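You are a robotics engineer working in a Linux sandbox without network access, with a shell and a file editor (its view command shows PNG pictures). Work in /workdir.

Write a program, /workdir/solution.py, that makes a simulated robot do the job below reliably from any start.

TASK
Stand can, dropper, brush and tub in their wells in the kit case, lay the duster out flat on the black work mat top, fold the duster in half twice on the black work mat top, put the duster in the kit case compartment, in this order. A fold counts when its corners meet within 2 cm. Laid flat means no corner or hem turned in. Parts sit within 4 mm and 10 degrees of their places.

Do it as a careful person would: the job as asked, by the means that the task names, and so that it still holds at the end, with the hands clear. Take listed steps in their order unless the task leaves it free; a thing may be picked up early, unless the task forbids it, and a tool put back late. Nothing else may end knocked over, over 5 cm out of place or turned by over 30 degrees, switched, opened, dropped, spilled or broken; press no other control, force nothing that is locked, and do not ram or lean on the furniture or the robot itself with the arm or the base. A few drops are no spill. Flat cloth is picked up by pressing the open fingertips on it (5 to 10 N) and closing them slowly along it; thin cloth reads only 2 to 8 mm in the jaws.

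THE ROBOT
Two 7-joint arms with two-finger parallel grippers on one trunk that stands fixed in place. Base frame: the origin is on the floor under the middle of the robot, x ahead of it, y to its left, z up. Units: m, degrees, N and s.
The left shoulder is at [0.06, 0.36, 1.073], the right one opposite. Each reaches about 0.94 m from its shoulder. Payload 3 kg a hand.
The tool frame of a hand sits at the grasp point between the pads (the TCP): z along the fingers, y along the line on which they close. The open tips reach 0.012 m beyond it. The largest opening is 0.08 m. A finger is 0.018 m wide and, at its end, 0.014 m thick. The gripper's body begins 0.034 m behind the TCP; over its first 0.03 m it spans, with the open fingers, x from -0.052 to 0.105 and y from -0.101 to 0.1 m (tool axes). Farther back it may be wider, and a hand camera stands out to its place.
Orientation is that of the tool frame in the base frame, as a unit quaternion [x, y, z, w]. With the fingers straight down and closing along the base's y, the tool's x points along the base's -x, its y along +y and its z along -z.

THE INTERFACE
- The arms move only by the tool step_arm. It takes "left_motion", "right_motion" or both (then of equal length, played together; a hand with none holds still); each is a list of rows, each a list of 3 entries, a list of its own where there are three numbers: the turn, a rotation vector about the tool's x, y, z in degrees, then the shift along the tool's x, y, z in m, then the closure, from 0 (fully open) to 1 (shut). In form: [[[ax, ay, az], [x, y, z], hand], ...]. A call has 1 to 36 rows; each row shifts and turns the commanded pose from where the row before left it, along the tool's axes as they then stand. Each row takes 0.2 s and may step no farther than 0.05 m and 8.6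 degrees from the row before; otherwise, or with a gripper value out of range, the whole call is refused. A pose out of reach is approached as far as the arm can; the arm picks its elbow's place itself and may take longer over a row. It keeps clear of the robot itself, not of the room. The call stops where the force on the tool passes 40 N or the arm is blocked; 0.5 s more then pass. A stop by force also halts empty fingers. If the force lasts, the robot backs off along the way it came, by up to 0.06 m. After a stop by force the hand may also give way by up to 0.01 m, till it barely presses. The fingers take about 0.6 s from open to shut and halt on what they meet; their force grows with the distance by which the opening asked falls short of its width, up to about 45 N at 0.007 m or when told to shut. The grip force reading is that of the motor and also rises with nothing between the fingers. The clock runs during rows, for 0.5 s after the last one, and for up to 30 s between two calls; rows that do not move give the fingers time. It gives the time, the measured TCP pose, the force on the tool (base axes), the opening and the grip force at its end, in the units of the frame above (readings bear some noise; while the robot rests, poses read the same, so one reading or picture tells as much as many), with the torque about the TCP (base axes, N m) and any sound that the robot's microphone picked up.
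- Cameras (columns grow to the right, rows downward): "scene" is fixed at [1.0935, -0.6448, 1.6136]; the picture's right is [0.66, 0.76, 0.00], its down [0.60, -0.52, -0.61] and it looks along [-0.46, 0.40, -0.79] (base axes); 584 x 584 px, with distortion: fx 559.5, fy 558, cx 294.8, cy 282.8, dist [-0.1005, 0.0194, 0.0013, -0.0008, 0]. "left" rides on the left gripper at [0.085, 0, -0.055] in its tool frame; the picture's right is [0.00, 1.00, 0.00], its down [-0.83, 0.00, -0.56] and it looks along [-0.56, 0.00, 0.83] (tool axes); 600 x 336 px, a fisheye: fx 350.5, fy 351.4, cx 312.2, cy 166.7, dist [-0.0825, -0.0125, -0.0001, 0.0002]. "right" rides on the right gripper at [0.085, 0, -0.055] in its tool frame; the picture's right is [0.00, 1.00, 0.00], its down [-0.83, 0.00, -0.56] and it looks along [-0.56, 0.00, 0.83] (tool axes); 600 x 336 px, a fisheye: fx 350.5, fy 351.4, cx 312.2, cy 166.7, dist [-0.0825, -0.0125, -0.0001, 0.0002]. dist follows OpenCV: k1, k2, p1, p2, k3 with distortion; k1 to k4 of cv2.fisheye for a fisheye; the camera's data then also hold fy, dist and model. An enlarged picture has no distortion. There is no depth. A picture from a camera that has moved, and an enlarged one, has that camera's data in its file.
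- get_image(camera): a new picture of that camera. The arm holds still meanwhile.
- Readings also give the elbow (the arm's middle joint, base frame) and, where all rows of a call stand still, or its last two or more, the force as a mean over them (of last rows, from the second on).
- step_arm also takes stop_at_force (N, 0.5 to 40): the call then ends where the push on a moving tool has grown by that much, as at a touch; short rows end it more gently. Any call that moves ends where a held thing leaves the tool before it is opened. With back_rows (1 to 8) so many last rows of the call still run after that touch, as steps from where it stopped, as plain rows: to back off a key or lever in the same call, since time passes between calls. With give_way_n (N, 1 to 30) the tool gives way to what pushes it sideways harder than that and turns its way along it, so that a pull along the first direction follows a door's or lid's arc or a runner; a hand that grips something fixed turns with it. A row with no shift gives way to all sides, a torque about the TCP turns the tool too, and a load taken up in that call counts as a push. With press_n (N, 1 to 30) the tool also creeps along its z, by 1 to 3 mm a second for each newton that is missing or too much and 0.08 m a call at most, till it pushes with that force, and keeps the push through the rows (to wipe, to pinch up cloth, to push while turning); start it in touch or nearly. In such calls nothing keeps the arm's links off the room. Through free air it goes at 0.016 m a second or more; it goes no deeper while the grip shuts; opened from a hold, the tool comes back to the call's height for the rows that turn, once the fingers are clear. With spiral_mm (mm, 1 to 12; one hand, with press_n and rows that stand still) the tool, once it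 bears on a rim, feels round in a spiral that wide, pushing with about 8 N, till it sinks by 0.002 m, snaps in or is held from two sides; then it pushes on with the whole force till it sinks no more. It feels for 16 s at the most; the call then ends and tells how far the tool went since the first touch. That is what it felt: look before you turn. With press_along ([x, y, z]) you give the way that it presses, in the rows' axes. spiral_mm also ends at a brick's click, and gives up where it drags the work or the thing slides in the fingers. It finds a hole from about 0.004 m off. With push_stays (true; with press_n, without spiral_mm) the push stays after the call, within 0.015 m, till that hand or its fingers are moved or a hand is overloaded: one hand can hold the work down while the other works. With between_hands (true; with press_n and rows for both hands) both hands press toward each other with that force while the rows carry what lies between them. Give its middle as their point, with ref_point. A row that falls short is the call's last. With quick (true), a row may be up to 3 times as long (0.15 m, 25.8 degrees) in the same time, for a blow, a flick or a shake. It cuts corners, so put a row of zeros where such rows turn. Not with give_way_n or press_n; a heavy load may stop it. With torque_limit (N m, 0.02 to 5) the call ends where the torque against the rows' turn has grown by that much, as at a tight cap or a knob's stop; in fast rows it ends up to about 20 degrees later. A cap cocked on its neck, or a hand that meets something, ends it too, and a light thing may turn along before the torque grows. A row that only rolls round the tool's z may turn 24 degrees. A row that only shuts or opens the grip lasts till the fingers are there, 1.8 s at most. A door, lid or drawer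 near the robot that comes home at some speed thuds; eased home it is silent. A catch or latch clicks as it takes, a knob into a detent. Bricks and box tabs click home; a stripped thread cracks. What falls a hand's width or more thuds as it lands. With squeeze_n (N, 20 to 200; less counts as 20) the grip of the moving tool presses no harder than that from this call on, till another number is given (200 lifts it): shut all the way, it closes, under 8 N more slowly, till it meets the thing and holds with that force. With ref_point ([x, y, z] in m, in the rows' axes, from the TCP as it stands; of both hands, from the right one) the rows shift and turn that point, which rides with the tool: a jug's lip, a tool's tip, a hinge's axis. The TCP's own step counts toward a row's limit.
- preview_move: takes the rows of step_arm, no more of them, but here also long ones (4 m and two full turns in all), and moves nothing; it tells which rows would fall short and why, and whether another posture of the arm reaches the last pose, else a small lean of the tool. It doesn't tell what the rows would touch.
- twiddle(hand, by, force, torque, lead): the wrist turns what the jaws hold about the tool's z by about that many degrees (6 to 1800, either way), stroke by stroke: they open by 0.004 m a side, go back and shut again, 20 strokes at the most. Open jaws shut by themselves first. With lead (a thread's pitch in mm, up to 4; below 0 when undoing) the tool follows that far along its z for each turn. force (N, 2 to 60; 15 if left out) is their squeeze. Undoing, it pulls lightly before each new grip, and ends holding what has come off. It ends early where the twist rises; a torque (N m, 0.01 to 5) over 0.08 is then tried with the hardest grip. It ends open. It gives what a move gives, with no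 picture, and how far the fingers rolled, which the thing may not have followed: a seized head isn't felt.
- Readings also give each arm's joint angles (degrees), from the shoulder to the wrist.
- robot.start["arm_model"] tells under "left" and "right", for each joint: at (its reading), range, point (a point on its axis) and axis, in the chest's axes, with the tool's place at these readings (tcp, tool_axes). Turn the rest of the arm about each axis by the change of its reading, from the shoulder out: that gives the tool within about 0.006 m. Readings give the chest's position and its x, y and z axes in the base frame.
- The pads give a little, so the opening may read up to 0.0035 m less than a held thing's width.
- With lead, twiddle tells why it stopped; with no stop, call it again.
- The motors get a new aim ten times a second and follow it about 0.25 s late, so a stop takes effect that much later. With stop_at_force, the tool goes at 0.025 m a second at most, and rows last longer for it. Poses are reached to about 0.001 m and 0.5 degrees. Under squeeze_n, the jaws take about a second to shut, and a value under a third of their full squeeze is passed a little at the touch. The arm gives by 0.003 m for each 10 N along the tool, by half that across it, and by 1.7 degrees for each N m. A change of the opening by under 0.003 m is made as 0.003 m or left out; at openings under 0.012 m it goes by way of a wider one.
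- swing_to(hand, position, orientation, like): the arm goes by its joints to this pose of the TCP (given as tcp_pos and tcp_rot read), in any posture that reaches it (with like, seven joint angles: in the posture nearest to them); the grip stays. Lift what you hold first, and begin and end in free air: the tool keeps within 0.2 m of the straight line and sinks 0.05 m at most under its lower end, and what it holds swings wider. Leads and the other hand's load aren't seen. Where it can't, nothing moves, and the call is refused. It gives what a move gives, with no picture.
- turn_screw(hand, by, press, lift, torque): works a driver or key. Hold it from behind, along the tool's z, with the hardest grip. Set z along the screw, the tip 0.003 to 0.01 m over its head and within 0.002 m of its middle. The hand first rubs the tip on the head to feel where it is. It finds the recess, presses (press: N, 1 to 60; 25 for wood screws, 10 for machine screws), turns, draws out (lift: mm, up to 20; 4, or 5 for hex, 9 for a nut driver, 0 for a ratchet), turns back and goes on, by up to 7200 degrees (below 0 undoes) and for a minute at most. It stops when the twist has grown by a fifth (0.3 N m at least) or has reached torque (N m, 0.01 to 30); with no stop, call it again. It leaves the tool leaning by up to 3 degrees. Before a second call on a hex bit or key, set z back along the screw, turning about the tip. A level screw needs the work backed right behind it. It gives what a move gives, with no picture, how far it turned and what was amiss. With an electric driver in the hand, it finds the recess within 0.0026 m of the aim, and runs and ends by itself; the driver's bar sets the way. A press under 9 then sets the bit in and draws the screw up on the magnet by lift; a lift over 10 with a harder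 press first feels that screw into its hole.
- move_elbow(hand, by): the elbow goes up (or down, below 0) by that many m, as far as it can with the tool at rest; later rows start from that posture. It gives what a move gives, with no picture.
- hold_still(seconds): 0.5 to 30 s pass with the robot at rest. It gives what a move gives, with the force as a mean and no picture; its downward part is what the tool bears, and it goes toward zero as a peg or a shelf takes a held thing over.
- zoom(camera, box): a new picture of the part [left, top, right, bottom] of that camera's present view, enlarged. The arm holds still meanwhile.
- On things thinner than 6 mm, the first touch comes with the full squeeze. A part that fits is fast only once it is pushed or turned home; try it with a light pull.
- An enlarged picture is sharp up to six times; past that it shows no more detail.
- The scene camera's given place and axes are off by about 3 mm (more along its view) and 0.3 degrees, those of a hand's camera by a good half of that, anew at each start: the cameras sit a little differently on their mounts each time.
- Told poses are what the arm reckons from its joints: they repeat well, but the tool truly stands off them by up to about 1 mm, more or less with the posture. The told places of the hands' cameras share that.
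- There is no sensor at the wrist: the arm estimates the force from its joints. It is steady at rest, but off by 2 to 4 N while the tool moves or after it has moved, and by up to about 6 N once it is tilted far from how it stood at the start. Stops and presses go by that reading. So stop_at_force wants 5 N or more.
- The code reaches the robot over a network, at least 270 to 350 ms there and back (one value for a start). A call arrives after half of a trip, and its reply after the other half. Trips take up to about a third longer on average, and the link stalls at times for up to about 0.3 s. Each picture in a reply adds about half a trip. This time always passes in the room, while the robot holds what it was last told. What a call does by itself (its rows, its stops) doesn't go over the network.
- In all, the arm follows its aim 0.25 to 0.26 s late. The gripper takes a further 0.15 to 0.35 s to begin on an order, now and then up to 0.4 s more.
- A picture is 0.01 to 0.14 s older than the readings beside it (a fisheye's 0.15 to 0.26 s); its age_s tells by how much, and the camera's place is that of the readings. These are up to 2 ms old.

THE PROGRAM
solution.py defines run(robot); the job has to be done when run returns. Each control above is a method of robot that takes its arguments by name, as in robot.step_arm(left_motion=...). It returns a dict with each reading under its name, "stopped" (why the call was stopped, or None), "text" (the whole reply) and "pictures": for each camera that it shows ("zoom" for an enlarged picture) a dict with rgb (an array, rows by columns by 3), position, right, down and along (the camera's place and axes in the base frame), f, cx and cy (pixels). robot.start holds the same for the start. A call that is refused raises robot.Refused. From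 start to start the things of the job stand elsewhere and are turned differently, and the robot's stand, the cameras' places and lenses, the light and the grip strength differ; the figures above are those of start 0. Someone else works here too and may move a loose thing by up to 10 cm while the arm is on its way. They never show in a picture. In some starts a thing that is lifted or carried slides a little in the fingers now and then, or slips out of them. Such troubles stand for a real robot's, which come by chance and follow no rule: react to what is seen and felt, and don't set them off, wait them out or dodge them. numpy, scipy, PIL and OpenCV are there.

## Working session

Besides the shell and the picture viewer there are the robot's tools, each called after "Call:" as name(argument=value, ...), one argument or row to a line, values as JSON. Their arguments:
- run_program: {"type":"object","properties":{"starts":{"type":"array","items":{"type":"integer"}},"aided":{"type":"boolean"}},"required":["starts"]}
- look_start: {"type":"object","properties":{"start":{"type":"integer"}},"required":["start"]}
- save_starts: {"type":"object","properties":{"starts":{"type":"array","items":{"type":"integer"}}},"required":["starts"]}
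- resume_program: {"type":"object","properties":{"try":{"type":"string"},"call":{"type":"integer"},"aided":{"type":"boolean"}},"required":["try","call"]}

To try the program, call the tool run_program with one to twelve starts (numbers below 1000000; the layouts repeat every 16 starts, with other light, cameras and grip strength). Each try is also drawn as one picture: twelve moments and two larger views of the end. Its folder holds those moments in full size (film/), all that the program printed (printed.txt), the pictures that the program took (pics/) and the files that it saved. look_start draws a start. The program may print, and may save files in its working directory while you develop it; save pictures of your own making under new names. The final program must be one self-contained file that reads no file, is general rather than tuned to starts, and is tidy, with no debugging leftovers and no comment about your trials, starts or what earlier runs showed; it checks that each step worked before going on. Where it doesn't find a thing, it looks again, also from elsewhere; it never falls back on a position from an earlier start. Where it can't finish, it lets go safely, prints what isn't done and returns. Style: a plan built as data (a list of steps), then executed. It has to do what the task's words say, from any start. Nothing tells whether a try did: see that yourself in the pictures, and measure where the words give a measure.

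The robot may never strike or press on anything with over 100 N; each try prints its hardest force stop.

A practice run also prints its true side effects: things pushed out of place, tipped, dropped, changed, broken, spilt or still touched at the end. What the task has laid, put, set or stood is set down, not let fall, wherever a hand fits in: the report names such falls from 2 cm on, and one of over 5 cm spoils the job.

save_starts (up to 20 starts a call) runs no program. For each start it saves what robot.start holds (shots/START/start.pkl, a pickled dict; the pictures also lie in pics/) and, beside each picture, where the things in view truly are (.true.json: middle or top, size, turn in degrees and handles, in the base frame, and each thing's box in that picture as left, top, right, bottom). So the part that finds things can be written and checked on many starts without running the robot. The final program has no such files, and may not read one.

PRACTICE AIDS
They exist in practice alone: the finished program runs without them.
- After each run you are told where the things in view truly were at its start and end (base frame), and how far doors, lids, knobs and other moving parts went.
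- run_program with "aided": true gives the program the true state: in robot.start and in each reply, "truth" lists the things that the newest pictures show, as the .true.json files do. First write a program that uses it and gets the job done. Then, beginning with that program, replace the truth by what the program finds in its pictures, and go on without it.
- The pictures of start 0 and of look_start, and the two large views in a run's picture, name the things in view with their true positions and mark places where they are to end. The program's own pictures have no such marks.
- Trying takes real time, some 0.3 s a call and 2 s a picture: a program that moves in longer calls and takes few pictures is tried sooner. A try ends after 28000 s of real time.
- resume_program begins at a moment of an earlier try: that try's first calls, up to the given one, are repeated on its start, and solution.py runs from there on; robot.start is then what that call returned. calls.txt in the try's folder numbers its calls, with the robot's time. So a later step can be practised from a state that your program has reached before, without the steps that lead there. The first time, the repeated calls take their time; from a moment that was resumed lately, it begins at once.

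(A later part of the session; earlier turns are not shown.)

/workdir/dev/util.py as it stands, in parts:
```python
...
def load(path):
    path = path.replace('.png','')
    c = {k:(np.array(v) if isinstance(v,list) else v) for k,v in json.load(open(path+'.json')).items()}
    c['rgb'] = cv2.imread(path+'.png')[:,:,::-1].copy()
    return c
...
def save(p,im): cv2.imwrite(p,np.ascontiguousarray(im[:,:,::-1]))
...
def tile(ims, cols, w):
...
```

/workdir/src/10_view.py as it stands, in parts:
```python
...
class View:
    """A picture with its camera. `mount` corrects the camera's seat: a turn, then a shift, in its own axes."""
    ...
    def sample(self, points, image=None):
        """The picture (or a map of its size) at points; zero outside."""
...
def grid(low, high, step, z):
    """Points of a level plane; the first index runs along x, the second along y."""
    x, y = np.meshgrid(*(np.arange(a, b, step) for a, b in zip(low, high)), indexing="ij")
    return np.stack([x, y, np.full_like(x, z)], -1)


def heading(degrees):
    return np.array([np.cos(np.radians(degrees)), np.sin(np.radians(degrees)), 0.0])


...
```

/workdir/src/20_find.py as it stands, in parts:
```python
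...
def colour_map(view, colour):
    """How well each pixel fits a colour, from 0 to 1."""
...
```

```bash
cd /workdir; cat dev/build.sh dev/devtools.py dev/xlib.py dev/x_parts.py dev/x_p2.py dev/x_c6.py
```

```text
#!/bin/bash
# build.sh experiment.py
cd /workdir; cat src/[0-8]*.py dev/devtools.py "$@" > solution.py; python3 -m py_compile solution.py && rm -rf __pycache__


# ======== dev only
import time, traceback, pickle
_LOG = open('log.txt', 'w')
np.set_printoptions(precision=4, suppress=True, linewidth=200)
def log(*a):
    print(*[round(x, 4) if isinstance(x, float) else x for x in a], file=_LOG, flush=True)
TRUTH = {}
_NAMES = {'can': 'spray can', 'dropper': 'oil dropper', 'brush': 'dusting brush', 'tub': 'swab tub'}
class Spy:
    def __init__(s, robot):
        s._r = robot; s.start = dict(robot.start); s.Refused = robot.Refused; s.n = 0; s.t0 = time.time()
        if not s.start.get('pictures') or len(s.start['pictures']) < 3:
            s.start['pictures'] = {c: robot.get_image(camera=c)['pictures'][c] for c in ('scene', 'left', 'right')}
        s._t(robot.start)
    def _t(s, r):
        for t in r.get('truth', []) or []: TRUTH[t['name']] = t
    def __getattr__(s, name):
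        f = getattr(s._r, name)
        def g(**kw):
            r = f(**kw); s.n += 1; s._t(r)
            o = ','.join(f"{k[0]}{len(v)}" if k.endswith('motion') else f'{k}={v}' for k, v in kw.items())
            if name == 'step_arm':
                log(f"#{s.n} t={r['clock']} real={time.time()-s.t0:.0f}", o, 'STOP ' + str(r['stopped']).replace('the force on the tool changed by as much as was asked; the commanded pose now lies on the row\'s line, as far along as the tool got', 'touch').replace('stopped in ', '') if r['stopped'] else '', r.get('sound', ''),
                    *[f"| {h[0]} {r[h+'_tcp_pos']} F{r[h+'_wrist_force']} w{r[h+'_width']} g{r[h+'_gripper_force']}" for h in ('left', 'right') if h + '_motion' in kw])
                extra = {k: v for k, v in r.items() if k not in s._r.start and k not in ('truth', 'pictures', 'arm_model') and 'joints allow' not in k and 'stopped in' not in k and 'mean force' not in k}
                if extra: log('    extra', extra)
            else:
                log(f"#{s.n}", name, o, *[v for k, v in r.items() if 'fall short' in k])
            return r
        return g
def _wrap(name, show):
    f = globals()[name]
    def g(*a, **k):
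        r = f(*a, **k)
        try: log('   ', name, *show(r, *a, **k))
        except Exception as e: log('   ', name, 'logfail', e)
        return r
    globals()[name] = g
def _vs(part, foot, axis):
    t = TRUTH.get(_NAMES[part.name])
    return '' if t is None else f"err {((foot + axis * part.height / 2 - t['centre']) * 1e3).round(1)} tilt {t.get('tilt')}"
_wrap('fit_part', lambda r, v, p, *a, **k: (p.name, r[0], np.degrees(r[1][:2]).round(1), round(r[2], 2), _vs(p, r[0], r[1])))
_wrap('find_part', lambda r, v, p, *a, **k: (p.name, *(r or ())))
_wrap('fills_well', lambda r, v, p, *a, **k: (p.name, r))
_wrap('sits_at', lambda r, v, p, *a, **k: (p.name, r))
_wrap('follow_case', lambda r, *a, **k: (r,))
_wrap('fit_wells', lambda r, *a, **k: (r[0].origin, round(r[0].yaw, 2), round(r[2], 2)))
_wrap('find_case', lambda r, *a, **k: (r,))
_wrap('find_mat', lambda r, *a, **k: (r,))
_fw = fit_wells
def fit_wells(*a, **k):
    r = _fw(*a, **k)
    if len(a[0]) > 1: log('mount', list(map(float, r[1].round(6))))
    return r
LAYOUT = {677:0,773:1,912:2,933:3,896:4,881:5,936:6,898:7,843:8,809:9,740:10,803:11,794:12,882:13,806:14,836:15}
def layout():
    x = round(TRUTH['spray can']['centre'][0]*1000)
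    return LAYOUT[min(LAYOUT, key=lambda k: abs(k-x))]
def dus(tag=''):
    t = TRUTH['duster']; log('   DUSTER', tag, t['own_corners'], 'open', t['lies_open'], 'top', t['top_z'], {k: v for k, v in t.items() if k not in ('own_corners', 'lies_open', 'top_z', 'name', 'corners', 'centre')} or '')
    return np.array(t['own_corners'])
def snap(b, tag, cams=('left', 'right'), P=None, r=0.2):
    for c in cams:
        if c == 'scene': b.eyes.zoom('scene', np.r_[b.mat.origin, 0.76] if P is None else P, r)
        else: b.eyes.look(c)
    return dus(tag)
def P3(*v): return np.array(v, float)
def still(arms, poses, rows, **kw):
    """poses: {hand: [Pose...]} played one row each"""
    return arms.play(poses, step=0.05, **kw)
def pinch(arms, hands, force=7, shift=None):
    ways = {}
    n = max(int((arms.pose[h].opening - 0.008) / 0.0045) for h in hands)
    for h in hands:
        p = arms.pose[h]; m = int((p.opening - 0.008) / 0.0045)
        ws = [p.opening]*(4 + n - m) + list(np.linspace(p.opening, 0.008, m + 1)[1:]) + [0, 0]
        ways[h] = [p.opened(w).shifted(np.zeros(3) if shift is None else shift[h] * (p.opening - w) / 2) for w in ws]
    return arms.play(ways, press_n=force)
def up(arms, z, **kw): arms.play({h: [p.raised_to(z)] for h, p in arms.pose.items()}, **kw)
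def drag(b, C, D, z=0.7535):
    ways = {}
    for h, c, d, s in (('left', C[0], D[0], -1), ('right', C[1], D[1], 1)):
        p = Pose(np.r_[c[:2] + [0.006, s*0.012], z], s*90, (0,0), 0.0)
        ways[h] = [p.raised_to(0.80), p.raised_to(0.77), p.raised_to(0.76), p, p] + [p.shifted(np.r_[d[:2], 0]*k/5) for k in range(1, 6)] + [p.shifted(np.r_[d[:2], 0])]
    b.arms.play(ways)
    up(b.arms, 0.85)
def square(b, C, extra=0.003):
    mid = (C[2][1] + C[3][1]) / 2
    return [P3(min(C[3][0] - 0.266 - extra, C[0][0]), mid + 0.134, 0) - C[0], P3(min(C[2][0] - 0.266 - extra, C[1][0]), mid - 0.134, 0) - C[1]]
def corner_grips(C, d, gap, lap, lean=0, side=0.010):
    a = np.radians(d); G = {}
    for h, c, s in (('left', C[0], -1), ('right', C[1], 1)):
        inward = P3(np.cos(a), s*np.sin(a), 0)
        sd = {0: P3(0, s*side, 0), 90: P3(side, 0, 0), 45: P3(0,0,0)}[d]
        G[h] = Pose(np.r_[c[:2], 0.7575] + sd + inward*(lap+gap/2), {0: s*90, 45: -s*45, 90: 0}[d], lean*inward[:2], gap)
    return G
def fresh(b):
    for f in ('case', 'mat'): setattr(b, f, Frame(np.array(TRUTH['black work mat top']['top'][:2]), 0))
F0 = [559.5, 512.4, 515.4, 471.2, 498.4, 717.9, 553.0, 416.1, 553.6, 522.0, 675.0, 435.9, 475.6, 443.7, 708.1, 487.0]
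def group(robot):
    return int(abs(robot.start['pictures']['scene']['f'] - F0[layout()]) > 0.01)
def dish_to_mat(b, near=0.07, away=False):
    arms = b.arms; C = np.array(TRUTH['duster']['own_corners']); M = TRUTH['black work mat top']['top']
    L = Pose(np.r_[C[0][:2] + [0.008, -0.018], 0.764], -90, (0, 12), 0.026)
    R = Pose(np.r_[C[1][:2] + [0.034, 0.016], 0.762], 90, (0, 12), 0.035)
    arms.move({'left': [L.raised_to(0.95)], 'right': [R.raised_to(0.95).shifted([0,-0.03,0])]}, step=0.048)
    b.eyes.look('left'); C = dus('dish')
    L = replace(L, at=np.r_[C[0][:2] + [0.008, -0.018], 0.764]); R = replace(R, at=np.r_[C[1][:2] + [0.035, 0.016], 0.762])
    arms.move({'left': [L.raised_to(0.88), L.raised_to(0.784)], 'right': [R.raised_to(0.88).shifted([0,-0.02,0]), R.raised_to(0.782)]})
    arms.play({'left': [L], 'right': [R]}, step=0.01, stop_at_force=6)
    pinch(arms, ['left', 'right'])
    x0, yl = M[0]-0.168, M[1]+0.116; yr = yl-0.232
    def pair(x, z, pitch, w=0.0, dy=0): return Pose(P3(x0+x, yl+dy, z), -90, (pitch, 0), w), Pose(P3(x0+x, yr+dy, z), 90, (pitch, 0), w)
    def go(pairs, **kw): return arms.move({'left': [p[0] for p in pairs], 'right': [p[1] for p in pairs]}, **kw)
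    l, r = arms.pose['left'], arms.pose['right']
    go([(l.shifted([0.01,0,0.06]), r.shifted([0.01,0,0.06]))], step=0.02)
    if away:
        go([(Pose(P3(0.62, l.at[1]-0.03, 1.02), -90), Pose(P3(0.62, l.at[1]-0.23, 1.02), 90)), pair(0.01, 1.03, 0)], step=0.035)
        go([pair(0.02,0.995,0), pair(0.11,0.91,10), pair(0.19,0.845,25), pair(0.25,0.795,30)], step=0.025)
        arms.play({h: [p.opened(0.04), p.opened(0.04), p.opened(0.04).shifted([0.0,0,0.08])] for h, p in arms.pose.items()})
        return top(b, 'released')
    go([(Pose(P3(0.62, l.at[1]-0.03, 1.0), -90), Pose(P3(0.62, l.at[1]-0.23, 1.0), 90)), pair(0.29, 1.03, 35)], step=0.035)
    go([pair(0.29,0.985,35), pair(0.21,0.90,20), pair(0.135,0.84,0), pair(near-0.005,0.79,-15)], step=0.025)
    go([pair(near-0.01,0.775,-15), pair(near,0.762,0)], step=0.01)
    arms.play({h: [p.opened(0.03).shifted([-0.01,0,0])] for h, p in arms.pose.items()}, step=0.003)
    up(arms, 0.85)
    return snap(b, 'released', ('right',))

def parts(b):
    try:
        b.get_bearings()
        for p in PARTS:
            log('=====', p.name)
            b.stand_part(p)
    except Exception as e:
        log(traceback.format_exc()); print('FAIL', repr(e))
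        raise
    log('===== cloth')
    b.travel('right', b.arms.pose['right'].raised_to(0.95))
def grab(b, G, inward, force=7):
    b.arms.play({h: [g.raised_to(max(0.84, b.arms.pose[h].at[2])), g.raised_to(0.80), g.raised_to(g.at[2] + 0.012), g] for h, g in G.items()})
    pinch(b.arms, list(G), force, inward)
    return {h: b.arms.pose[h] for h in G}
def near_corners(b, C, gap, lap):
    inward = {'left': heading(-45), 'right': heading(45)}
    G = {h: Pose(np.r_[c[:2], 0.7575] + inward[h]*(lap+gap/2), y, (0,0), gap) for h, c, y in (('left', C[0], -135), ('right', C[1], 135))}
    return grab(b, G, inward)
def release(b, outward, w, sweep):
    ways = {}
    for h, o in outward.items():
        p = b.arms.pose[h]
        ways[h] = [p.opened(w*k/4).shifted(o*w*k/8) for k in (1,2,3,4)]
        p = ways[h][-1]
        ways[h] += [p] + [p.shifted(o*sweep*k/4) for k in (1,2,3,4)] + [p.shifted(o*sweep + UP*0.025), p.shifted(o*sweep + UP*0.1)]
    b.arms.play(ways)
FS = {4: 498.4, 8: 553.6, 20: 517.8, 24: 476.8, 36: 520.2, 40: 489.1, 52: 513.9, 56: 558.2}
def which(robot): return min(FS, key=lambda s: abs(FS[s] - robot.start['pictures']['scene']['f']))
def grab2(b, make, tries=3):
    """make(C, k) -> ({hand: pose}, {hand: inward}); retries the hands that come up empty"""
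    arms = b.arms; todo = None
    for k in range(tries):
        G, inward = make(by_place(np.array(TRUTH['duster']['own_corners'])), k)
        todo = list(G) if todo is None else todo
        arms.play({h: [G[h].raised_to(max(0.80, min(0.93, arms.pose[h].at[2]))), G[h].raised_to(0.80), G[h].raised_to(G[h].at[2] + 0.012), G[h]] for h in todo})
        pinch(arms, todo, 7, inward)
        todo = [h for h in todo if arms.width(h) < 0.0008]
        if not todo: return {h: arms.pose[h] for h in G}
        print('empty', todo, k)
        arms.play({h: [arms.pose[h].raised_to(0.80)] for h in todo}); snap(b, 'empty', todo)
    raise Trouble('pinch')

def top(b, tag, P=None):
    P = np.r_[b.mat.origin, MAT_Z] if P is None else P
    arms = b.arms; R = looking_at(P - [0.04,0,0], 0.5, 0)
    arms.play({'left': [arms.pose['left'].raised_to(max(0.9, arms.pose['left'].at[2])), Pose(P3(0.55, 0.2, 0.98), -90, opening=0.03)], 'right': [arms.pose['right'].raised_to(max(0.9, arms.pose['right'].at[2])), R]}, step=0.048)
    b.eyes.zoom('right', P, 0.2)
    C = dus(tag); log('   sides', np.linalg.norm(C - np.roll(C, -1, 0), axis=1))
    return C
def by_place(C):
    """corners ordered near-left, near-right, far-right, far-left"""
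    return np.array([C[np.argmax(C[:, :2] @ d)] for d in ((-1,1), (-1,-1), (1,-1), (1,1))])
def reachable(hand, pose, margin=0.012):
    """lean the fingers away from the shoulder, about their tips, till the pose is in reach"""
    tip = pose.at + 0.012*pose.pointing; away = unit((tip - SHOULDERS[hand])[:2])
    for extra in range(0, 80, 2):
        p = replace(pose, lean=np.add(pose.lean, extra*away)); p = replace(p, at=tip - 0.012*p.pointing)
        if reach_left(hand, p) >= margin: break
    return p
def do_parts(b, drop=None):
    P = Parts(b); b.get_bearings()
    if drop:
        carry = P.carry
        def bad(part, goal):
            if part.name in drop:
                share = drop.pop(part.name); s = b.arms.pose['right']
                b.arms.move({'right': [s.shifted(0.07*UP), s.shifted(0.07*UP).toward(goal, share)]})
                b.arms.play({'right': [b.arms.pose['right'].opened(0.08)]}); b.arms.move({'right': [b.arms.pose['right'].shifted(0.05*UP)]}); b.arms.move({'right': [b.arms.pose['right'].opened(0)]})
                raise Trouble('dropped on purpose')
            carry(part, goal)
        P.carry = bad
    bad_ = False
    for k in range(9):
        if not P.loose(): break
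        p = P.loose()[0]
        log('=====', p.name, k)
        try:
            if bad_: P.recover(p)
            bad_ = True
            if P.loose():
                p = P.loose()[0]; n = len(P.seated); P.stand(p)
                bad_ = len(P.seated) <= n
                if bad_: print('not seated', p.name)
        except Trouble as e:
            log('TROUBLE', e); print('trouble', p.name, str(e)[-90:].replace('; the commanded pose is now the measured one', ''))
    else: raise Trouble('gave up')
    print('parts ok')
    return P
def run(robot):
    b = Bench(Spy(robot))
    try:
        do_parts(b, {6: {'dropper': 0.4, 'tub': 0.5}, 9: {'can': 0.55, 'brush': 0.5}}.get(layout()))
        b.eyes.look('scene')
        log('===== cloth'); dish_to_mat(b, away=True)
    except Exception as e:
        log(traceback.format_exc()); print('FAIL', repr(e))
def go(b, pairs, **kw): return b.arms.move({h: [reachable(h, p[h]) for p in pairs] for h in pairs[0]}, **kw)
def touch_z(lean): a = np.radians(lean); return 0.7455 + 0.012*np.cos(a) + 0.009*np.sin(a)
def pinch_at(b, G, inward=None, force=7, app=None):
    arms = b.arms
    ways = {h: [g.raised_to(max(0.82, min(0.93, arms.pose[h].at[2]))), g.raised_to(0.80), g.raised_to(g.at[2] + 0.012), g] for h, g in G.items()}
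    if app is not None: ways = {h: [w[0].shifted(app[h]), w[0].raised_to(0.82).shifted(app[h]*0.3)] + w[1:] for h, w in ways.items()}
    arms.move(ways)
    ways = {}; n = max(int((g.opening - 0.008) / 0.0045) for g in G.values())
    for h, g in G.items():
        p = arms.pose[h]; m = int((p.opening - 0.008) / 0.0045)
        ws = [p.opening]*(4 + n - m) + list(np.linspace(p.opening, 0.008, m + 1)[1:]) + [0, 0]
        ways[h] = [p.opened(w).shifted(np.zeros(3) if inward is None else inward[h] * (p.opening - w) / 2) for w in ws]
    arms.play(ways, press_n=force, press_along=p.turn.inv().apply(-UP).round(3).tolist())
    W = {h: arms.width(h) for h in G}
    if min(W.values()) < 0.0008: raise Trouble(f'empty {W}')
    return {h: arms.pose[h] for h in G}
def drape(b, B, L, end, turn, toward, lean, zend, lift=0.03, via=(), step=0.018):
    mid = np.mean([p.at for p in B.values()], 0); R = Rotation.from_euler('z', turn, degrees=True)
    def at(xy, z, trail, share=1.0):
        R = Rotation.from_euler('z', turn*share, degrees=True)
        return {h: Pose(np.r_[xy[:2], z] + R.apply((p.at - mid)*[1,1,0]), p.yaw + turn*share, R.apply(np.r_[p.lean[:2], 0])[:2] - trail*toward[:2]) for h, p in B.items()}
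    z0 = mid[2]
    go(b, [at(mid, z0 + 0.04, 0, 0), at(mid, z0 + L + lift, 0, 0)] + [at(mid, z, 0, 0) for z in via] + [at(end - toward*(L + 0.03), z, lean) for z in via or [z0 + L + lift]], step=0.025)
    dus('hang')
    go(b, [at(end - toward*(s*L + k), zend + h*L, lean) for s, k, h in ((1.0, 0.02, 1.0), (0.62, 0.012, 0.7), (0.27, 0.012, 0.37), (0.0, 0.008, 0.08), (0, 0, 0))], step=step)
def spread(b, V):
    arms = b.arms; M = np.r_[b.mat.origin, 0]; x0 = M[0]-0.168
    gap, lap = V['pinch']; e = (gap+lap)*0.707
    log('===== pass 2')
    C = by_place(dus()); inward = {'left': heading(-45), 'right': heading(45)}
    B = pinch_at(b, {h: Pose(np.r_[c[:2], 0.7575] + inward[h]*(lap+gap/2), y, (0,0), gap) for h, c, y in (('left', C[0], -135), ('right', C[1], 135))}, inward)
    d = B['left'].at - B['right'].at
    drape(b, B, 0.262-e, P3(x0+0.025+e, M[1]+0.01, 0), 90-np.degrees(np.arctan2(d[1], d[0])), heading(180), 0, 0.759, step=0.022)
    release(b, {'left': heading(135), 'right': heading(-135)}, gap+0.004, 0.0)
    C = by_place(top(b, 'flat'))
    print('flat', TRUTH['duster']['lies_open'], np.linalg.norm(C - np.roll(C, -1, 0), axis=1).round(3))
def fold1(b, V):
    log('===== fold 1'); own = dus(); C = by_place(own); order = [int(np.argmin(np.linalg.norm(own-c, axis=1))) for c in C]
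    mL, mR = (C[0]+C[3])/2, (C[1]+C[2])/2; u = unit((mL-mR)*[1,1,0]); a = np.degrees(np.arctan2(u[1], u[0])); g = V['g1']
    B = pinch_at(b, {'left': Pose(np.r_[(mL-u*V['in1'])[:2], 0.7575], a-180, (0,0), g), 'right': Pose(np.r_[(mR+u*V['in1'])[:2], 0.7575], a-180, (0,0), g)})
    b.eyes.look('left'); C = dus('pinched')[order]; n = heading(a-90)
    print('asym', [round((C[i]+C[j]-2*B[h].at)@n, 3) for h, i, j in (('left',0,3),('right',1,2))], [b.arms.width(h) for h in B])
    c = np.r_[b.mat.origin, 0] + [-0.02, 0.01, 0]; d = heading(150); L = 0.13-g/2
    drape(b, B, L, c + d*(L-0.065), 60-a, d, V['lean'], 0.761)
    release(b, {h: d for h in B}, V['open'], 0)
    C = top(b, 'fold1')[order]; F = np.array([-d, heading(60), UP]).T
    print('fold1', ((C[3]-C[0])@F).round(3), ((C[2]-C[1])@F).round(3), TRUTH['duster']['lies_open'])
    return order
def fold2(b, V, order):
    log('===== fold 2'); C = dus()[order]
    eL, eR = (C[0]+C[3])/2, (C[1]+C[2])/2; v = unit((eL-eR)*[1,1,0]); a = np.degrees(np.arctan2(v[1], v[0])); u = heading(a+90); g = V['g2']
    c = (eL+eR)/2 + u*0.062; z = touch_z(V['l2']) + 0.001
    G = {'left': Pose(np.r_[(c+u*V['half'])[:2], z], a-90, -u[:2]*V['l2'], g), 'right': Pose(np.r_[(c-u*V['half'])[:2], z], a+90, u[:2]*V['l2'], g)}
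    B = pinch_at(b, G, app={'left': heading(110)*0.1, 'right': heading(-70)*0.05})
    C = dus('pinched')[order]; print('widths', [b.arms.width(h) for h in B])
    L = 0.133-g/2; d = -v
    drape(b, B, L, c + d*(L-0.065), 0, d, V['lean2'], 0.764)
    b.eyes.look('left')
    release(b, {h: d for h in B}, V['open'], 0)
    b.arms.play({'left': [b.arms.pose['left'].shifted(heading(120)*0.1)]})
    C = top(b, 'fold2')[order]; F = np.array([-d, u, UP]).T
    print('fold2', ((C-C.mean(0))@F*1000).round().tolist(), 'max', max(np.linalg.norm(p-q) for p in C for q in C).round(3), TRUTH['duster']['lies_open'])
    return C.mean(0) + u*0.128 + d*0.128, a+135
def stow(b, V, tip, a):
    log('===== stow'); g = V['g3']; out = heading(a); z = 0.763
    B = pinch_at(b, {'right': Pose(np.r_[(tip-out*(V['lap3']+g/2))[:2], z], a-90, (0,0), g)}, {'right': -out})
    b.eyes.look('right'); print('width', b.arms.width('right'))
    K = np.array(TRUTH['kit case compartment']['top']); L = 0.185-g-V['lap3']; d = heading(225)
    drape(b, B, L, K + d*(L-0.09), 225-a, d, 0, 0.766, via=[1.04])
    release(b, {'right': d}, g*0.8, 0)
    C = top(b, 'end', K)
    print('end', ((C-C.mean(0))*1000).round().tolist(), 'max', max(np.linalg.norm(p-q) for p in C for q in C).round(3), TRUTH['duster']['lies_open'])
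D = dict(pinch=(0.04,0.010), g1=0.05, in1=0.02, lean=12, open=0.03, g2=0.05, l2=20, half=0.045, lean2=10, g3=0.045, lap3=0.012)
VAR = {4: {}, 8: dict(g1=0.04, g2=0.04), 20: dict(g1=0.06, g2=0.06, g3=0.055), 24: dict(in1=0.035, lean=0, lean2=0, lap3=0.02)}
def run(robot):
    b = Bench(Spy(robot)); V = {**D, **VAR[which(robot)]}
    try:
        fresh(b); dish_to_mat(b, away=True); spread(b, V); order = fold1(b, V); stow(b, V, *fold2(b, V, order))
    except Exception as e:
        log(traceback.format_exc()); print('FAIL', repr(e))
```

```bash
cd /workdir; cat dev/tops.py dev/mont.py dev/mock.py dev/lib.py dev/util.py dev/t_dish.py; ls runs/019_start4 runs/019_start4/pics; grep -v '^#' runs/019_start4/log.txt | cut -c1-250 | head -60; cat runs/019_start4/printed.txt; nproc; free -g
```

```text
"""tops.py out cols size run... : rectified views of the mat from all hand-camera zooms of the runs"""
import sys, glob; sys.path.insert(0,'/workdir/dev')
from lib import *
out, cols, size = sys.argv[1], int(sys.argv[2]), int(sys.argv[3]); ims=[]
for r in sys.argv[4:]:
    for f in sorted(glob.glob(f'/workdir/runs/{r}/pics/*_zoom.png')) if not r.endswith('png') else [r]:
        c = load(f)
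        if c['position'][2] > 1.45 or c['position'][2] < 1.05: continue
        v = View(c); mid = v.origin + v.axes[:,2]*(v.origin[2]-0.743)/-v.axes[2,2]
        P = grid(mid[:2]-0.19, mid[:2]+0.19, 0.38/size, 0.744)[::-1, ::-1]
        im = np.ascontiguousarray(v.sample(P).astype(np.uint8)); cv2.putText(im, f.split('/')[-3]+' '+f.split('/')[-1][:3], (4,14), 0, 0.45, (255,0,255)); ims.append(im)
save(out, tile(ims, cols, size))
import sys
from PIL import Image, ImageDraw
import os
out, cols, size = sys.argv[1], int(sys.argv[2]), int(sys.argv[3])
fs = sys.argv[4:]
ims=[Image.open(f).convert('RGB') for f in fs]
ims=[i.resize((size, int(size*i.height/i.width)), Image.LANCZOS) for i in ims]
h=max(i.height for i in ims)
m=Image.new('RGB',(cols*size,h*((len(ims)+cols-1)//cols)))
for k,i in enumerate(ims):
    ImageDraw.Draw(i).text((3,3),os.path.basename(fs[k])[:-4],fill=(255,0,255))
    m.paste(i,((k%cols)*size,(k//cols)*h))
m.save(out)
"""crude mock: no physics; catches coding slips. usage: mock.py START [func]"""
import sys, pickle, json, numpy as np, os
from scipy.spatial.transform import Rotation as Rot
os.chdir('/tmp')
s = sys.argv[1]; MOCK = True
class Robot:
    class Refused(Exception): pass
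    def __init__(r):
        r.start = pickle.load(open(f'/workdir/shots/{s}/start.pkl','rb'))
        r.start['truth'] = json.load(open(f'/workdir/shots/{s}/pics/000_scene.true.json'))['things']
        r.now = {k: v for k, v in r.start.items() if k != 'pictures'}
    def step_arm(r, **kw):
        for h in ('left', 'right'):
            rows = kw.get(h + '_motion')
            if rows is None: continue
            assert 1 <= len(rows) <= 36
            p, R = np.array(r.now[h+'_tcp_pos']), Rot.from_quat(r.now[h+'_tcp_rot'])
            for a, d, c in rows:
                assert np.linalg.norm(a) <= 8.6 and np.linalg.norm(d) <= 0.05 and 0 <= c <= 1, (a, d, c)
                p = p + R.apply(d); R = R * Rot.from_rotvec(a, degrees=True)
            r.now.update({h+'_tcp_pos': p.round(4).tolist(), h+'_tcp_rot': R.as_quat().tolist(), h+'_width': max(0.003, 0.08*(1-c))})
        return dict(r.now)
    def hold_still(r, **kw): return dict(r.now)
    def preview_move(r, **kw): return {}
    def get_image(r, camera): return {'pictures': {camera: r.start['pictures'][camera]}}
    def zoom(r, camera, box): return {'pictures': {'zoom': r.start['pictures'][camera]}}
exec(compile(open('/workdir/solution.py').read(), 'solution.py', 'exec'))
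run(Robot())
import glob, os, time
from util import load, plane, save, data, tile, pickle, json
for f in sorted(glob.glob('/workdir/src/[0-8]*.py')): exec(compile(open(f).read(), f, 'exec'))
NAMES={'can':'spray can','dropper':'oil dropper','brush':'dusting brush','tub':'swab tub'}
def dots(im, v, P, c=(0,255,255), r=1):
    for q in v.project(np.reshape(P,(-1,3))):
        if q[0]>-100: cv2.circle(im,(int(q[0]*16),int(q[1]*16)),r*16,c,-1,cv2.LINE_AA,4)
    return im
import json, numpy as np, cv2, sys
sys.path.insert(0,'/workdir/dev')
from base import project
def load(path):
    path = path.replace('.png','')
    c = {k:(np.array(v) if isinstance(v,list) else v) for k,v in json.load(open(path+'.json')).items()}
    c['rgb'] = cv2.imread(path+'.png')[:,:,::-1].copy()
    return c
def plane(cam, o, u, v, nu, nv, px, grid=0.01):
    U,V = np.meshgrid(np.arange(nu)*px, np.arange(nv)*px)
    P = np.array(o)+U[...,None]*np.array(u)+V[...,None]*np.array(v)
    q = project(cam,P.reshape(-1,3)).reshape(nv,nu,2).astype(np.float32)
    im = cv2.remap(cam['rgb'],q[...,0],q[...,1],cv2.INTER_LINEAR)
    if grid:
        s=int(round(grid/px)); im[::s,::3]=(255,0,255); im[::3,::s]=(255,0,255)
    return im
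def save(p,im): cv2.imwrite(p,np.ascontiguousarray(im[:,:,::-1]))
import pickle
def data(run):
    T, log = pickle.load(open(f'/workdir/runs/{run}/data.pkl','rb'))
    for e in log:
        for k in ('cam','zoom'):
            if k in e: e[k]['rgb'] = cv2.imdecode(e[k].pop('png'), 1)
    return T, log
def tile(ims, cols, w):
    ims=[cv2.resize(i,(w,int(w*i.shape[0]/i.shape[1])),interpolation=cv2.INTER_AREA) for i in ims]
    rows=[]
    for k in range(0,len(ims),cols):
        r=ims[k:k+cols]; h=max(i.shape[0] for i in r); m=np.zeros((h,w*cols,3),np.uint8)
        for j,i in enumerate(r): m[:i.shape[0],j*w:(j+1)*w]=i
        rows.append(m)
    return np.vstack(rows)
from lib import *
ims=[]
for r in ('020_start4','020_start8','024_start9','020_start17'):
    f=sorted(glob.glob(f'/workdir/runs/{r}/pics/*_left.png'))[-1]; v=View(load(f))
    L=[l for l in open(f'/workdir/runs/{r}/log.txt') if 'DUSTER dish' in l][0]; C=np.array(eval(L[L.index('[['):L.index(']]')+2]))
    m=C.mean(0); P=grid(m[:2]-0.15,m[:2]+0.15,0.3/400,0.746)[::-1,::-1]; im=np.ascontiguousarray(v.sample(P).astype(np.uint8))
    for c in C: cv2.circle(im,(int((m[1]+0.15-c[1])/0.3*400),int((m[0]+0.15-c[0])/0.3*400)),3,(255,0,255),1)
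    ims.append(im); print(v.origin)
save('/tmp/a.png',tile(ims,4,400))
runs/019_start4:
calls.txt
film
film.png
log.txt
pics
printed.txt
solution.py

runs/019_start4/pics:
000_left.json
000_left.png
000_right.json
000_right.png
000_scene.json
000_scene.png
002_left.json
002_left.png
015_zoom.json
015_zoom.png
026_zoom.json
026_zoom.png
030_left.json
030_left.png
037_zoom.json
037_zoom.png
044_left.json
044_left.png
050_zoom.json
050_zoom.png
054_right.json
054_right.png
061_zoom.json
061_zoom.png
   DUSTER dish [[0.592, 0.24, 0.746], [0.564, 0.058, 0.745], [0.774, 0.051, 0.745], [0.784, 0.231, 0.745]] open 0.54 top 0.79 
   DUSTER released [[0.799, -0.014, 0.748], [0.808, -0.282, 0.744], [0.631, -0.272, 0.743], [0.648, -0.007, 0.743]] open 0.8 top 0.763 
   sides [0.2682 0.1773 0.2655 0.1512]
===== pass 2
   DUSTER  [[0.799, -0.014, 0.748], [0.808, -0.282, 0.744], [0.631, -0.272, 0.743], [0.648, -0.007, 0.743]] open 0.8 top 0.763 
   DUSTER hang [[0.912, 0.029, 0.791], [0.91, -0.234, 0.756], [0.871, -0.234, 0.982], [0.879, -0.039, 0.99]] open 0.21 top 1.012 
   DUSTER flat [[0.846, 0.011, 0.743], [0.857, -0.256, 0.743], [0.592, -0.257, 0.743], [0.594, -0.014, 0.743]] open 0.99 top 0.759 
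   sides [0.2672 0.265  0.243  0.2532]
===== fold 1
   DUSTER  [[0.846, 0.011, 0.743], [0.857, -0.256, 0.743], [0.592, -0.257, 0.743], [0.594, -0.014, 0.743]] open 0.99 top 0.759 
   DUSTER pinched [[0.825, 0.014, 0.743], [0.841, -0.255, 0.743], [0.612, -0.261, 0.743], [0.605, -0.013, 0.745]] open 0.87 top 0.759 
   DUSTER hang [[0.871, -0.062, 0.774], [0.746, -0.297, 0.754], [0.739, -0.292, 0.755], [0.842, -0.069, 0.777]] open 0.12 top 0.889 
   DUSTER fold1 [[0.839, -0.041, 0.75], [0.719, -0.28, 0.751], [0.711, -0.28, 0.75], [0.828, -0.053, 0.75]] open 0.52 top 0.755 
   sides [0.2674 0.0081 0.2554 0.0163]
===== fold 2
   DUSTER  [[0.839, -0.041, 0.75], [0.719, -0.28, 0.751], [0.711, -0.28, 0.75], [0.828, -0.053, 0.75]] open 0.52 top 0.755 
   DUSTER pinched [[0.827, -0.056, 0.753], [0.728, -0.263, 0.751], [0.72, -0.263, 0.749], [0.82, -0.066, 0.751]] open 0.45 top 0.764 
    extra {'right hand out of reach, approached as far as the arm can': 'row 10 (row 10: joint 1 at its end (1 is at the shoulder); short by 0.006 m and 1.0 degrees)'}
   DUSTER hang [[0.819, -0.065, 0.76], [0.796, -0.107, 0.772], [0.734, -0.069, 0.743], [0.761, -0.053, 0.743]] open 0.12 top 0.895 
   DUSTER fold2 [[0.803, -0.095, 0.743], [0.796, -0.114, 0.743], [0.731, -0.077, 0.743], [0.759, -0.057, 0.744]] open 0.3 top 0.77 
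   sides [0.0202 0.0748 0.0344 0.0581]
===== stow
   DUSTER hang [[0.794, -0.45, 0.866], [0.802, -0.502, 0.84], [0.765, -0.484, 0.838], [0.756, -0.457, 0.874]] open 0.15 top 1.032 
   DUSTER end [[0.771, -0.474, 0.784], [0.805, -0.486, 0.779], [0.759, -0.496, 0.762], [0.744, -0.456, 0.786]] open 0.26 top 0.794 
   sides [0.0364 0.05   0.049  0.0325]
flat 0.99 [0.243 0.265 0.267 0.253]
asym [np.float64(-0.011), np.float64(0.003)] [0.0086, 0.0024]
fold1 [0.004 0.016 0.   ] [0.007 0.004 0.001] 0.52
widths [0.0082, 0.0106]
fold2 [[20.0, 25.0, 1.0], [-11.0, 41.0, -0.0], [-14.0, -34.0, -0.0], [6.0, -32.0, -0.0]] max 0.075 0.3
width 0.0017
end [[1.0, 4.0, 6.0], [35.0, -8.0, 1.0], [-11.0, -18.0, -16.0], [-26.0, 22.0, 8.0]] max 0.068 0.26
2
               total        used        free      shared  buff/cache   available
Mem:               3           0           3           0           0           3
Swap:              0           0           0
```

```bash
cd /workdir; python3 -c "
import json
d=json.load(open('shots/4/pics/000_scene.true.json'))
for t in (d if isinstance(d,list) else d.get('things',d)): print(t)
" | cut -c1-700; python3 dev/tops.py /tmp/t.png 5 300 019_start4 019_start8 019_start20 019_start24 || true
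```

```text
{'name': 'spray can', 'centre': [0.896, -0.428, 0.794], 'size': [0.037, 0.037, 0.108], 'yaw': 105.0, 'tilt': 0, 'foot_top_z': [0.74, 0.848], 'box': [114, 197, 142, 244]}
{'name': 'oil dropper', 'centre': [0.709, -0.367, 0.777], 'size': [0.021, 0.021, 0.074], 'yaw': 77.0, 'tilt': 0, 'foot_top_z': [0.74, 0.814], 'box': [212, 215, 223, 243]}
{'name': 'dusting brush', 'centre': [0.78, -0.343, 0.785], 'size': [0.028, 0.028, 0.091], 'yaw': 126.0, 'tilt': 0, 'foot_top_z': [0.74, 0.831], 'box': [176, 220, 196, 258]}
{'name': 'swab tub', 'centre': [0.847, -0.353, 0.779], 'size': [0.047, 0.047, 0.078], 'yaw': 93.0, 'tilt': 0, 'foot_top_z': [0.74, 0.818], 'box': [140, 223, 170, 263]}
{'name': 'duster', 'centre': [0.672, 0.145, 0.756], 'corners': [[0.774, 0.051, 0.745], [0.784, 0.231, 0.745], [0.592, 0.24, 0.746], [0.564, 0.058, 0.745]], 'top_z': 0.79, 'own_corners': [[0.592, 0.24, 0.746], [0.564, 0.058, 0.745], [0.774, 0.051, 0.745], [0.784, 0.231, 0.745]], 'lies_open': 0.54, 'box': [226, 381, 371, 507]}
{'name': 'black work mat top', 'top': [0.73, -0.145, 0.742], 'size': [0.336, 0.336], 'yaw': -90.0}
{'name': 'kit case compartment', 'top': [0.675, -0.517, 0.744], 'size': [0.198, 0.176], 'yaw': -90.0}
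{'name': 'kit case', 'centre': [0.71, -0.517, 0.757], 'size': [0.206, 0.256, 0.034], 'yaw': -90.0, 'tilt': 0, 'foot_top_z': [0.74, 0.774], 'box': [149, 159, 267, 236]}
{'name': 'rag dish', 'centre': [0.674, 0.145, 0.751], 'size': [0.19, 0.22, 0.022], 'yaw': -92.0, 'tilt': 0, 'foot_top_z': [0.74, 0.762], 'box': [222, 373, 381, 512]}
{'name': 'new battery', 'centre': [0.62, 0.288, 0.771], 'size': [0.035, 0.022, 0.062], 'yaw': -82.0, 'tilt': 0, 'foot_top_z': [0.74, 0.802], 'box': [348, 490, 376, 531]}
{'name': 'thick lens', 'centre': [0.718, 0.36, 0.85], 'size': [0.041, 0.041, 0.013], 'yaw': -90.0, 'tilt': 0, 'foot_top_z': [0.844, 0.857], 'box': [300, 555, 329, 587]}
{'name': 'reflector cup', 'centre': [0.718, 0.36, 0.833], 'size': [0.047, 0.047, 0.03], 'yaw': -90.0, 'tilt': 0, 'foot_top_z': [0.818, 0.848], 'box': [300, 555, 329, 587]}
{'name': 'lantern head', 'centre': [0.718, 0.36, 0.825], 'size': [0.057, 0.057, 0.072], 'yaw': -90.0, 'tilt': 0, 'foot_top_z': [0.788, 0.861], 'box': [290, 546, 338, 596]}
{'name': 'light puck', 'centre': [0.718, 0.36, 0.826], 'size': [0.028, 0.028, 0.015], 'yaw': -90.0, 'tilt': 0, 'foot_top_z': [0.818, 0.833], 'box': [309, 570, 318, 580]}
```

View /tmp/t.png

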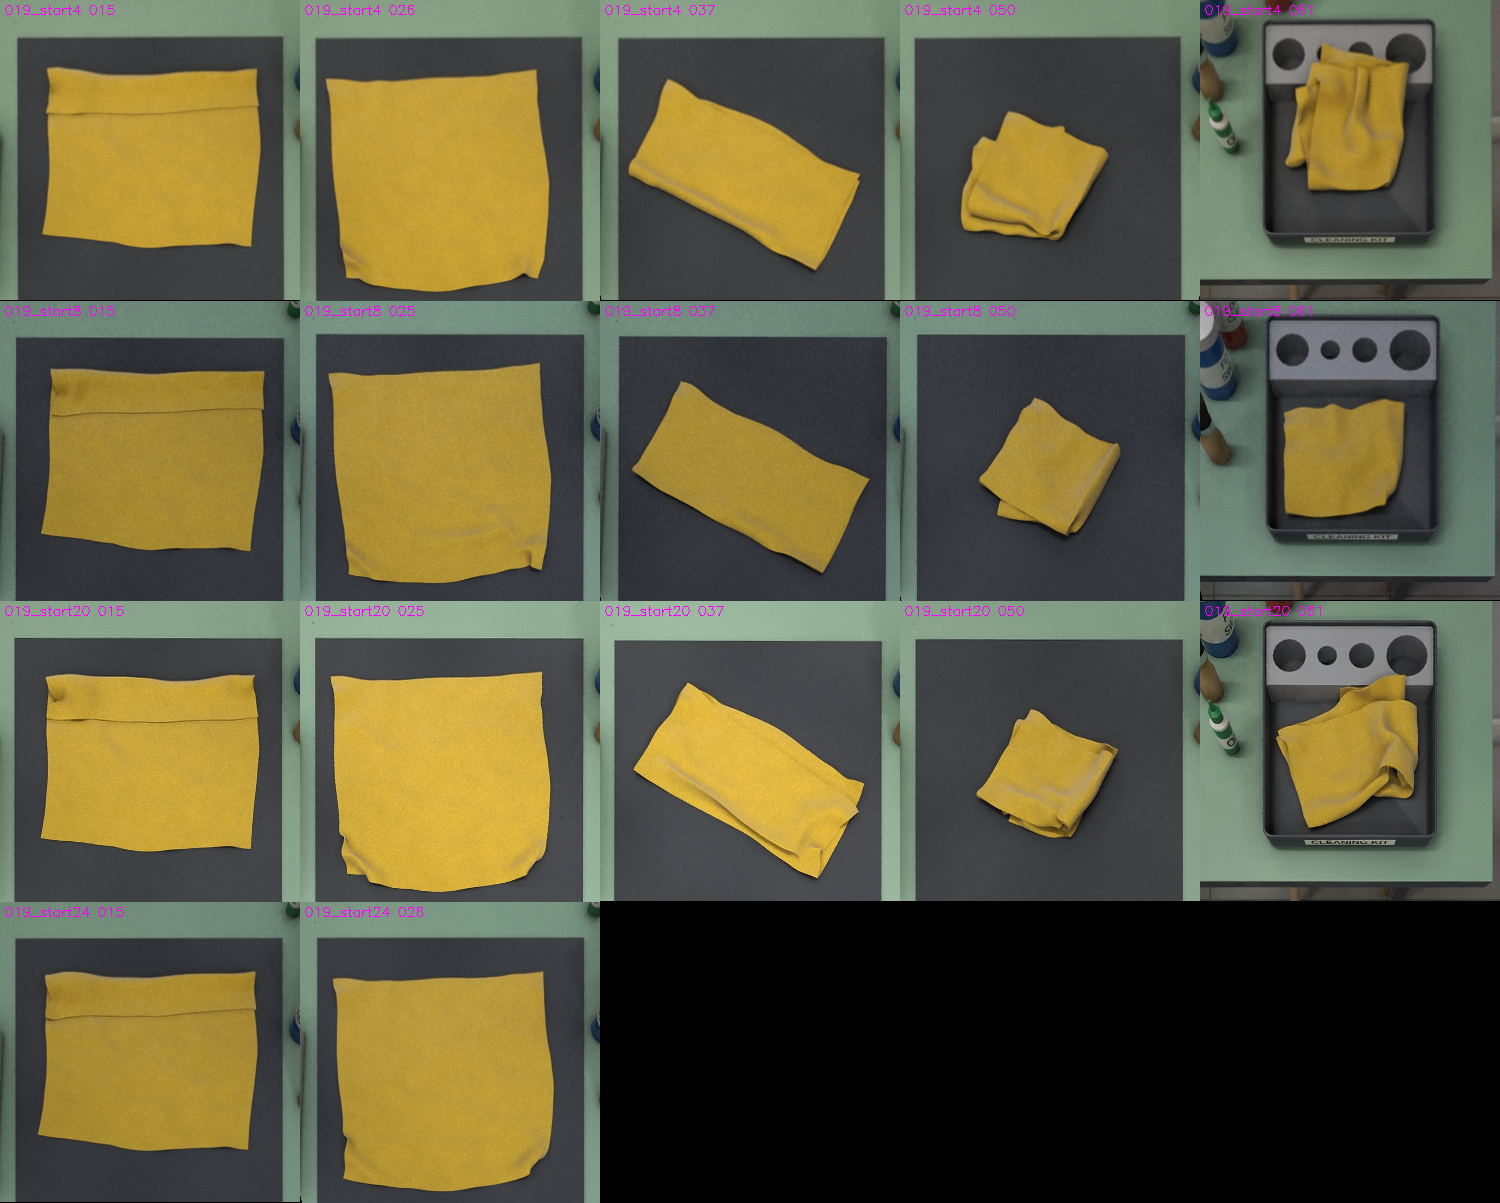

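```bash
cd /workdir; for s in 8 20 24; do echo == $s; cat runs/019_start$s/printed.txt; done; cat runs/019_start8/solution.py | tail -n 90 | diff - dev/x_c6.py | head -30
```

```text
== 8
flat 0.98 [0.242 0.264 0.266 0.254]
asym [np.float64(0.005), np.float64(-0.003)] [0.0022, 0.0022]
fold1 [0.012 0.008 0.   ] [0.004 0.    0.005] 0.52
widths [0.002, 0.004]
fold2 [[12.0, 1.0, 0.0], [-10.0, 9.0, 0.0], [-11.0, 4.0, 0.0], [10.0, -13.0, 0.0]] max 0.03 0.27
width 0.009
end [[7.0, 48.0, 0.0], [-3.0, -90.0, 0.0], [2.0, -1.0, 0.0], [-7.0, 43.0, 0.0]] max 0.138 0.28
== 20
flat 0.98 [0.22  0.244 0.266 0.249]
asym [np.float64(0.003), np.float64(-0.023)] [0.0025, 0.0025]
fold1 [ 0.002 -0.003  0.004] [-0.026 -0.011 -0.012] 0.52
widths [0.0036, 0.0038]
fold2 [[13.0, 3.0, -1.0], [-7.0, -12.0, -1.0], [-12.0, 22.0, -1.0], [5.0, -14.0, 2.0]] max 0.04 0.26
width 0.0023
end [[-13.0, 43.0, -2.0], [7.0, -53.0, -6.0], [26.0, -35.0, 14.0], [-19.0, 46.0, -5.0]] max 0.102 0.31
== 24
flat 0.98 [0.228 0.241 0.266 0.253]
asym [np.float64(-0.004), np.float64(-0.014)] [0.0089, 0.0061]
FAIL Trouble('the left arm fell short')
1,10d0
< def by_place(C):
<     """corners ordered near-left, near-right, far-right, far-left"""
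<     return np.array([C[np.argmax(C[:, :2] @ d)] for d in ((-1,1), (-1,-1), (1,-1), (1,1))])
< def reachable(hand, pose, margin=0.012):
<     """lean the fingers away from the shoulder, about their tips, till the pose is in reach"""
<     tip = pose.at + 0.012*pose.pointing; away = unit((tip - SHOULDERS[hand])[:2])
<     for extra in range(0, 80, 2):
<         p = replace(pose, lean=np.add(pose.lean, extra*away)); p = replace(p, at=tip - 0.012*p.pointing)
<         if reach_left(hand, p) >= margin: break
<     return p
```

```bash
cd /workdir; cat > src/25_outline.py <<'EOF'


# ---------------------------------------------------------------- the duster

DUSTER_SIDE = 0.264
CLOTH_Z = 0.745


class Outline:
    """The duster seen from above: its rim, counter-clockwise, in steps of a millimetre."""

    def __init__(self, rim):
        self.rim = rim
        flat = rim[:, :2].astype(np.float32)
        moments = cv2.moments(flat)
        self.middle = np.array([moments["m10"] / moments["m00"], moments["m01"] / moments["m00"], CLOTH_Z])
        self.share = moments["m00"] / DUSTER_SIDE ** 2        # of the whole duster's area
        self.hull = np.sort(cv2.convexHull(flat, returnPoints=False).ravel())

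    def corner_indices(self):
        """The four points of the rim that span the largest quadrilateral."""
        x, y = self.rim[self.hull, :2].T
        spans = ((x[None, :, None] - x[:, None, None]) * (y - y[:, None, None])
                 - (y[None, :, None] - y[:, None, None]) * (x - x[:, None, None]))
        a, c = np.unravel_index(np.ptp(spans, axis=2).argmax(), spans.shape[:2])
        return np.sort(self.hull[[a, c, spans[a, c].argmin(), spans[a, c].argmax()]])

    def corners(self, forward=0.0):
        """Near left, near right, far right and far left, for one who faces along a heading."""
        corners = self.rim[self.corner_indices()]
        ways = np.array([heading(forward + a) for a in (135, 225, 315, 45)])
        return max((np.roll(corners, k, 0) for k in range(4)), key=lambda turned: (turned * ways).sum())

    def angles(self, arm=22):
        """The inner angle at each point of the rim, between the points that many millimetres to its sides."""
        back, ahead = (np.roll(self.rim, k, 0) - self.rim for k in (arm, -arm))
        return np.degrees(np.arctan2(np.cross(ahead, back)[:, 2], (ahead * back).sum(1))) % 360


def find_duster(view, around, reach, step=0.001):
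    """The outline of the largest yellow patch near a place, or None."""
    plane = grid(around[:2] - reach, around[:2] + reach, step, CLOTH_Z)
    mask = (view.sample(plane, colour_map(view, "yellow")) > 0.5).astype(np.uint8)
    mask = cv2.morphologyEx(mask, cv2.MORPH_CLOSE, np.ones((3, 3), np.uint8))
    patch = max(cv2.findContours(mask, cv2.RETR_EXTERNAL, cv2.CHAIN_APPROX_NONE)[0], key=cv2.contourArea, default=None)
    if patch is None or cv2.contourArea(patch) * step ** 2 < 0.08 * DUSTER_SIDE ** 2:
        return None
    rim = ndimage.gaussian_filter1d(plane[patch[:, 0, 1], patch[:, 0, 0]], 1.0, axis=0, mode="wrap")
    along = np.cumsum(np.linalg.norm(rim - np.roll(rim, 1, 0), axis=1))
    return Outline(np.stack([np.interp(np.arange(0, along[-1], 0.001), along, v, period=along[-1]) for v in rim.T], -1))
EOF
cat > dev/t_out.py <<'EOF'
import sys; sys.path.insert(0,'/workdir/dev')
from lib import *
np.set_printoptions(precision=3, suppress=True, linewidth=200)
ims=[]; size=300
for r in sys.argv[1:]:
    for f in sorted(glob.glob(f'/workdir/runs/{r}/pics/*_zoom.png')):
        c = load(f)
        if c['position'][2] > 1.45 or c['position'][2] < 1.05: continue
        v = View(c); mid = v.origin + v.axes[:,2]*(v.origin[2]-0.743)/-v.axes[2,2]
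        t=time.time(); o = find_duster(v, mid, 0.22)
        if o is None: continue
        C = o.corners(); ci = [np.argmin(np.linalg.norm(o.rim-c,axis=1)) for c in C]
        print(f[-30:], round(o.share,3), np.linalg.norm(C-np.roll(C,-1,0),axis=1), np.linalg.norm(C-np.roll(C,2,0),axis=1)[:2], o.angles()[ci].round(), len(o.hull), round(time.time()-t,2))
        P = grid(mid[:2]-0.19, mid[:2]+0.19, 0.38/size, CLOTH_Z)[::-1, ::-1]
        im = np.ascontiguousarray(v.sample(P).astype(np.uint8))
        px = lambda p: (int((mid[1]+0.19-p[1])/0.38*size), int((mid[0]+0.19-p[0])/0.38*size))
        for p in o.rim[::3]: cv2.circle(im, px(p), 0, (255,0,0))
        for k,p in enumerate(C): cv2.circle(im, px(p), 3+k, (0,255,255))
        ims.append(im)
save('/tmp/a.png', tile(ims, 5, size))
EOF
python3 dev/t_out.py 019_start4 019_start8 019_start20
```

```text
s/019_start4/pics/015_zoom.png 0.826 [0.261 0.224 0.263 0.211] [0.34 0.34] [93. 92. 92. 86.] 54 0.07
s/019_start4/pics/026_zoom.png 0.997 [0.242 0.262 0.265 0.251] [0.355 0.366] [116. 101.  93.  84.] 61 0.05
s/019_start4/pics/037_zoom.png 0.517 [0.263 0.134 0.268 0.13 ] [0.291 0.302] [107. 104. 100.  95.] 73 0.05
s/019_start4/pics/050_zoom.png 0.297 [0.122 0.127 0.134 0.156] [0.206 0.173] [115. 120. 100. 105.] 83 0.05
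s/019_start4/pics/061_zoom.png 0.317 [0.132 0.155 0.11  0.159] [0.199 0.197] [ 78. 137.  96.  78.] 63 0.04
s/019_start8/pics/015_zoom.png 0.844 [0.263 0.226 0.267 0.206] [0.347 0.338] [94. 91. 91. 94.] 43 0.05
s/019_start8/pics/025_zoom.png 0.983 [0.242 0.26  0.265 0.255] [0.358 0.364] [108.  96.  88.  86.] 51 0.04
s/019_start8/pics/037_zoom.png 0.514 [0.271 0.132 0.264 0.129] [0.297 0.298] [100.  98.  92. 103.] 56 0.05
s/019_start8/pics/050_zoom.png 0.262 [0.129 0.131 0.122 0.125] [0.182 0.177] [ 99. 130.  97. 113.] 61 0.04
s/019_start8/pics/061_zoom.png 0.287 [0.125 0.132 0.15  0.126] [0.203 0.172] [111. 142. 109. 114.] 67 0.04
/019_start20/pics/015_zoom.png 0.817 [0.264 0.218 0.261 0.202] [0.337 0.335] [ 95.  93. 102.  98.] 55 0.04
/019_start20/pics/025_zoom.png 0.989 [0.226 0.257 0.265 0.25 ] [0.353 0.352] [112. 149.  93.  85.] 81 0.05
/019_start20/pics/037_zoom.png 0.515 [0.267 0.134 0.255 0.13 ] [0.29  0.294] [ 99. 107.  93. 101.] 50 0.04
/019_start20/pics/050_zoom.png 0.243 [0.131 0.124 0.12  0.129] [0.187 0.169] [ 88. 123.  91. 107.] 61 0.04
/019_start20/pics/061_zoom.png 0.328 [0.136 0.153 0.175 0.129] [0.228 0.188] [101. 105.  87. 108.] 65 0.05
```

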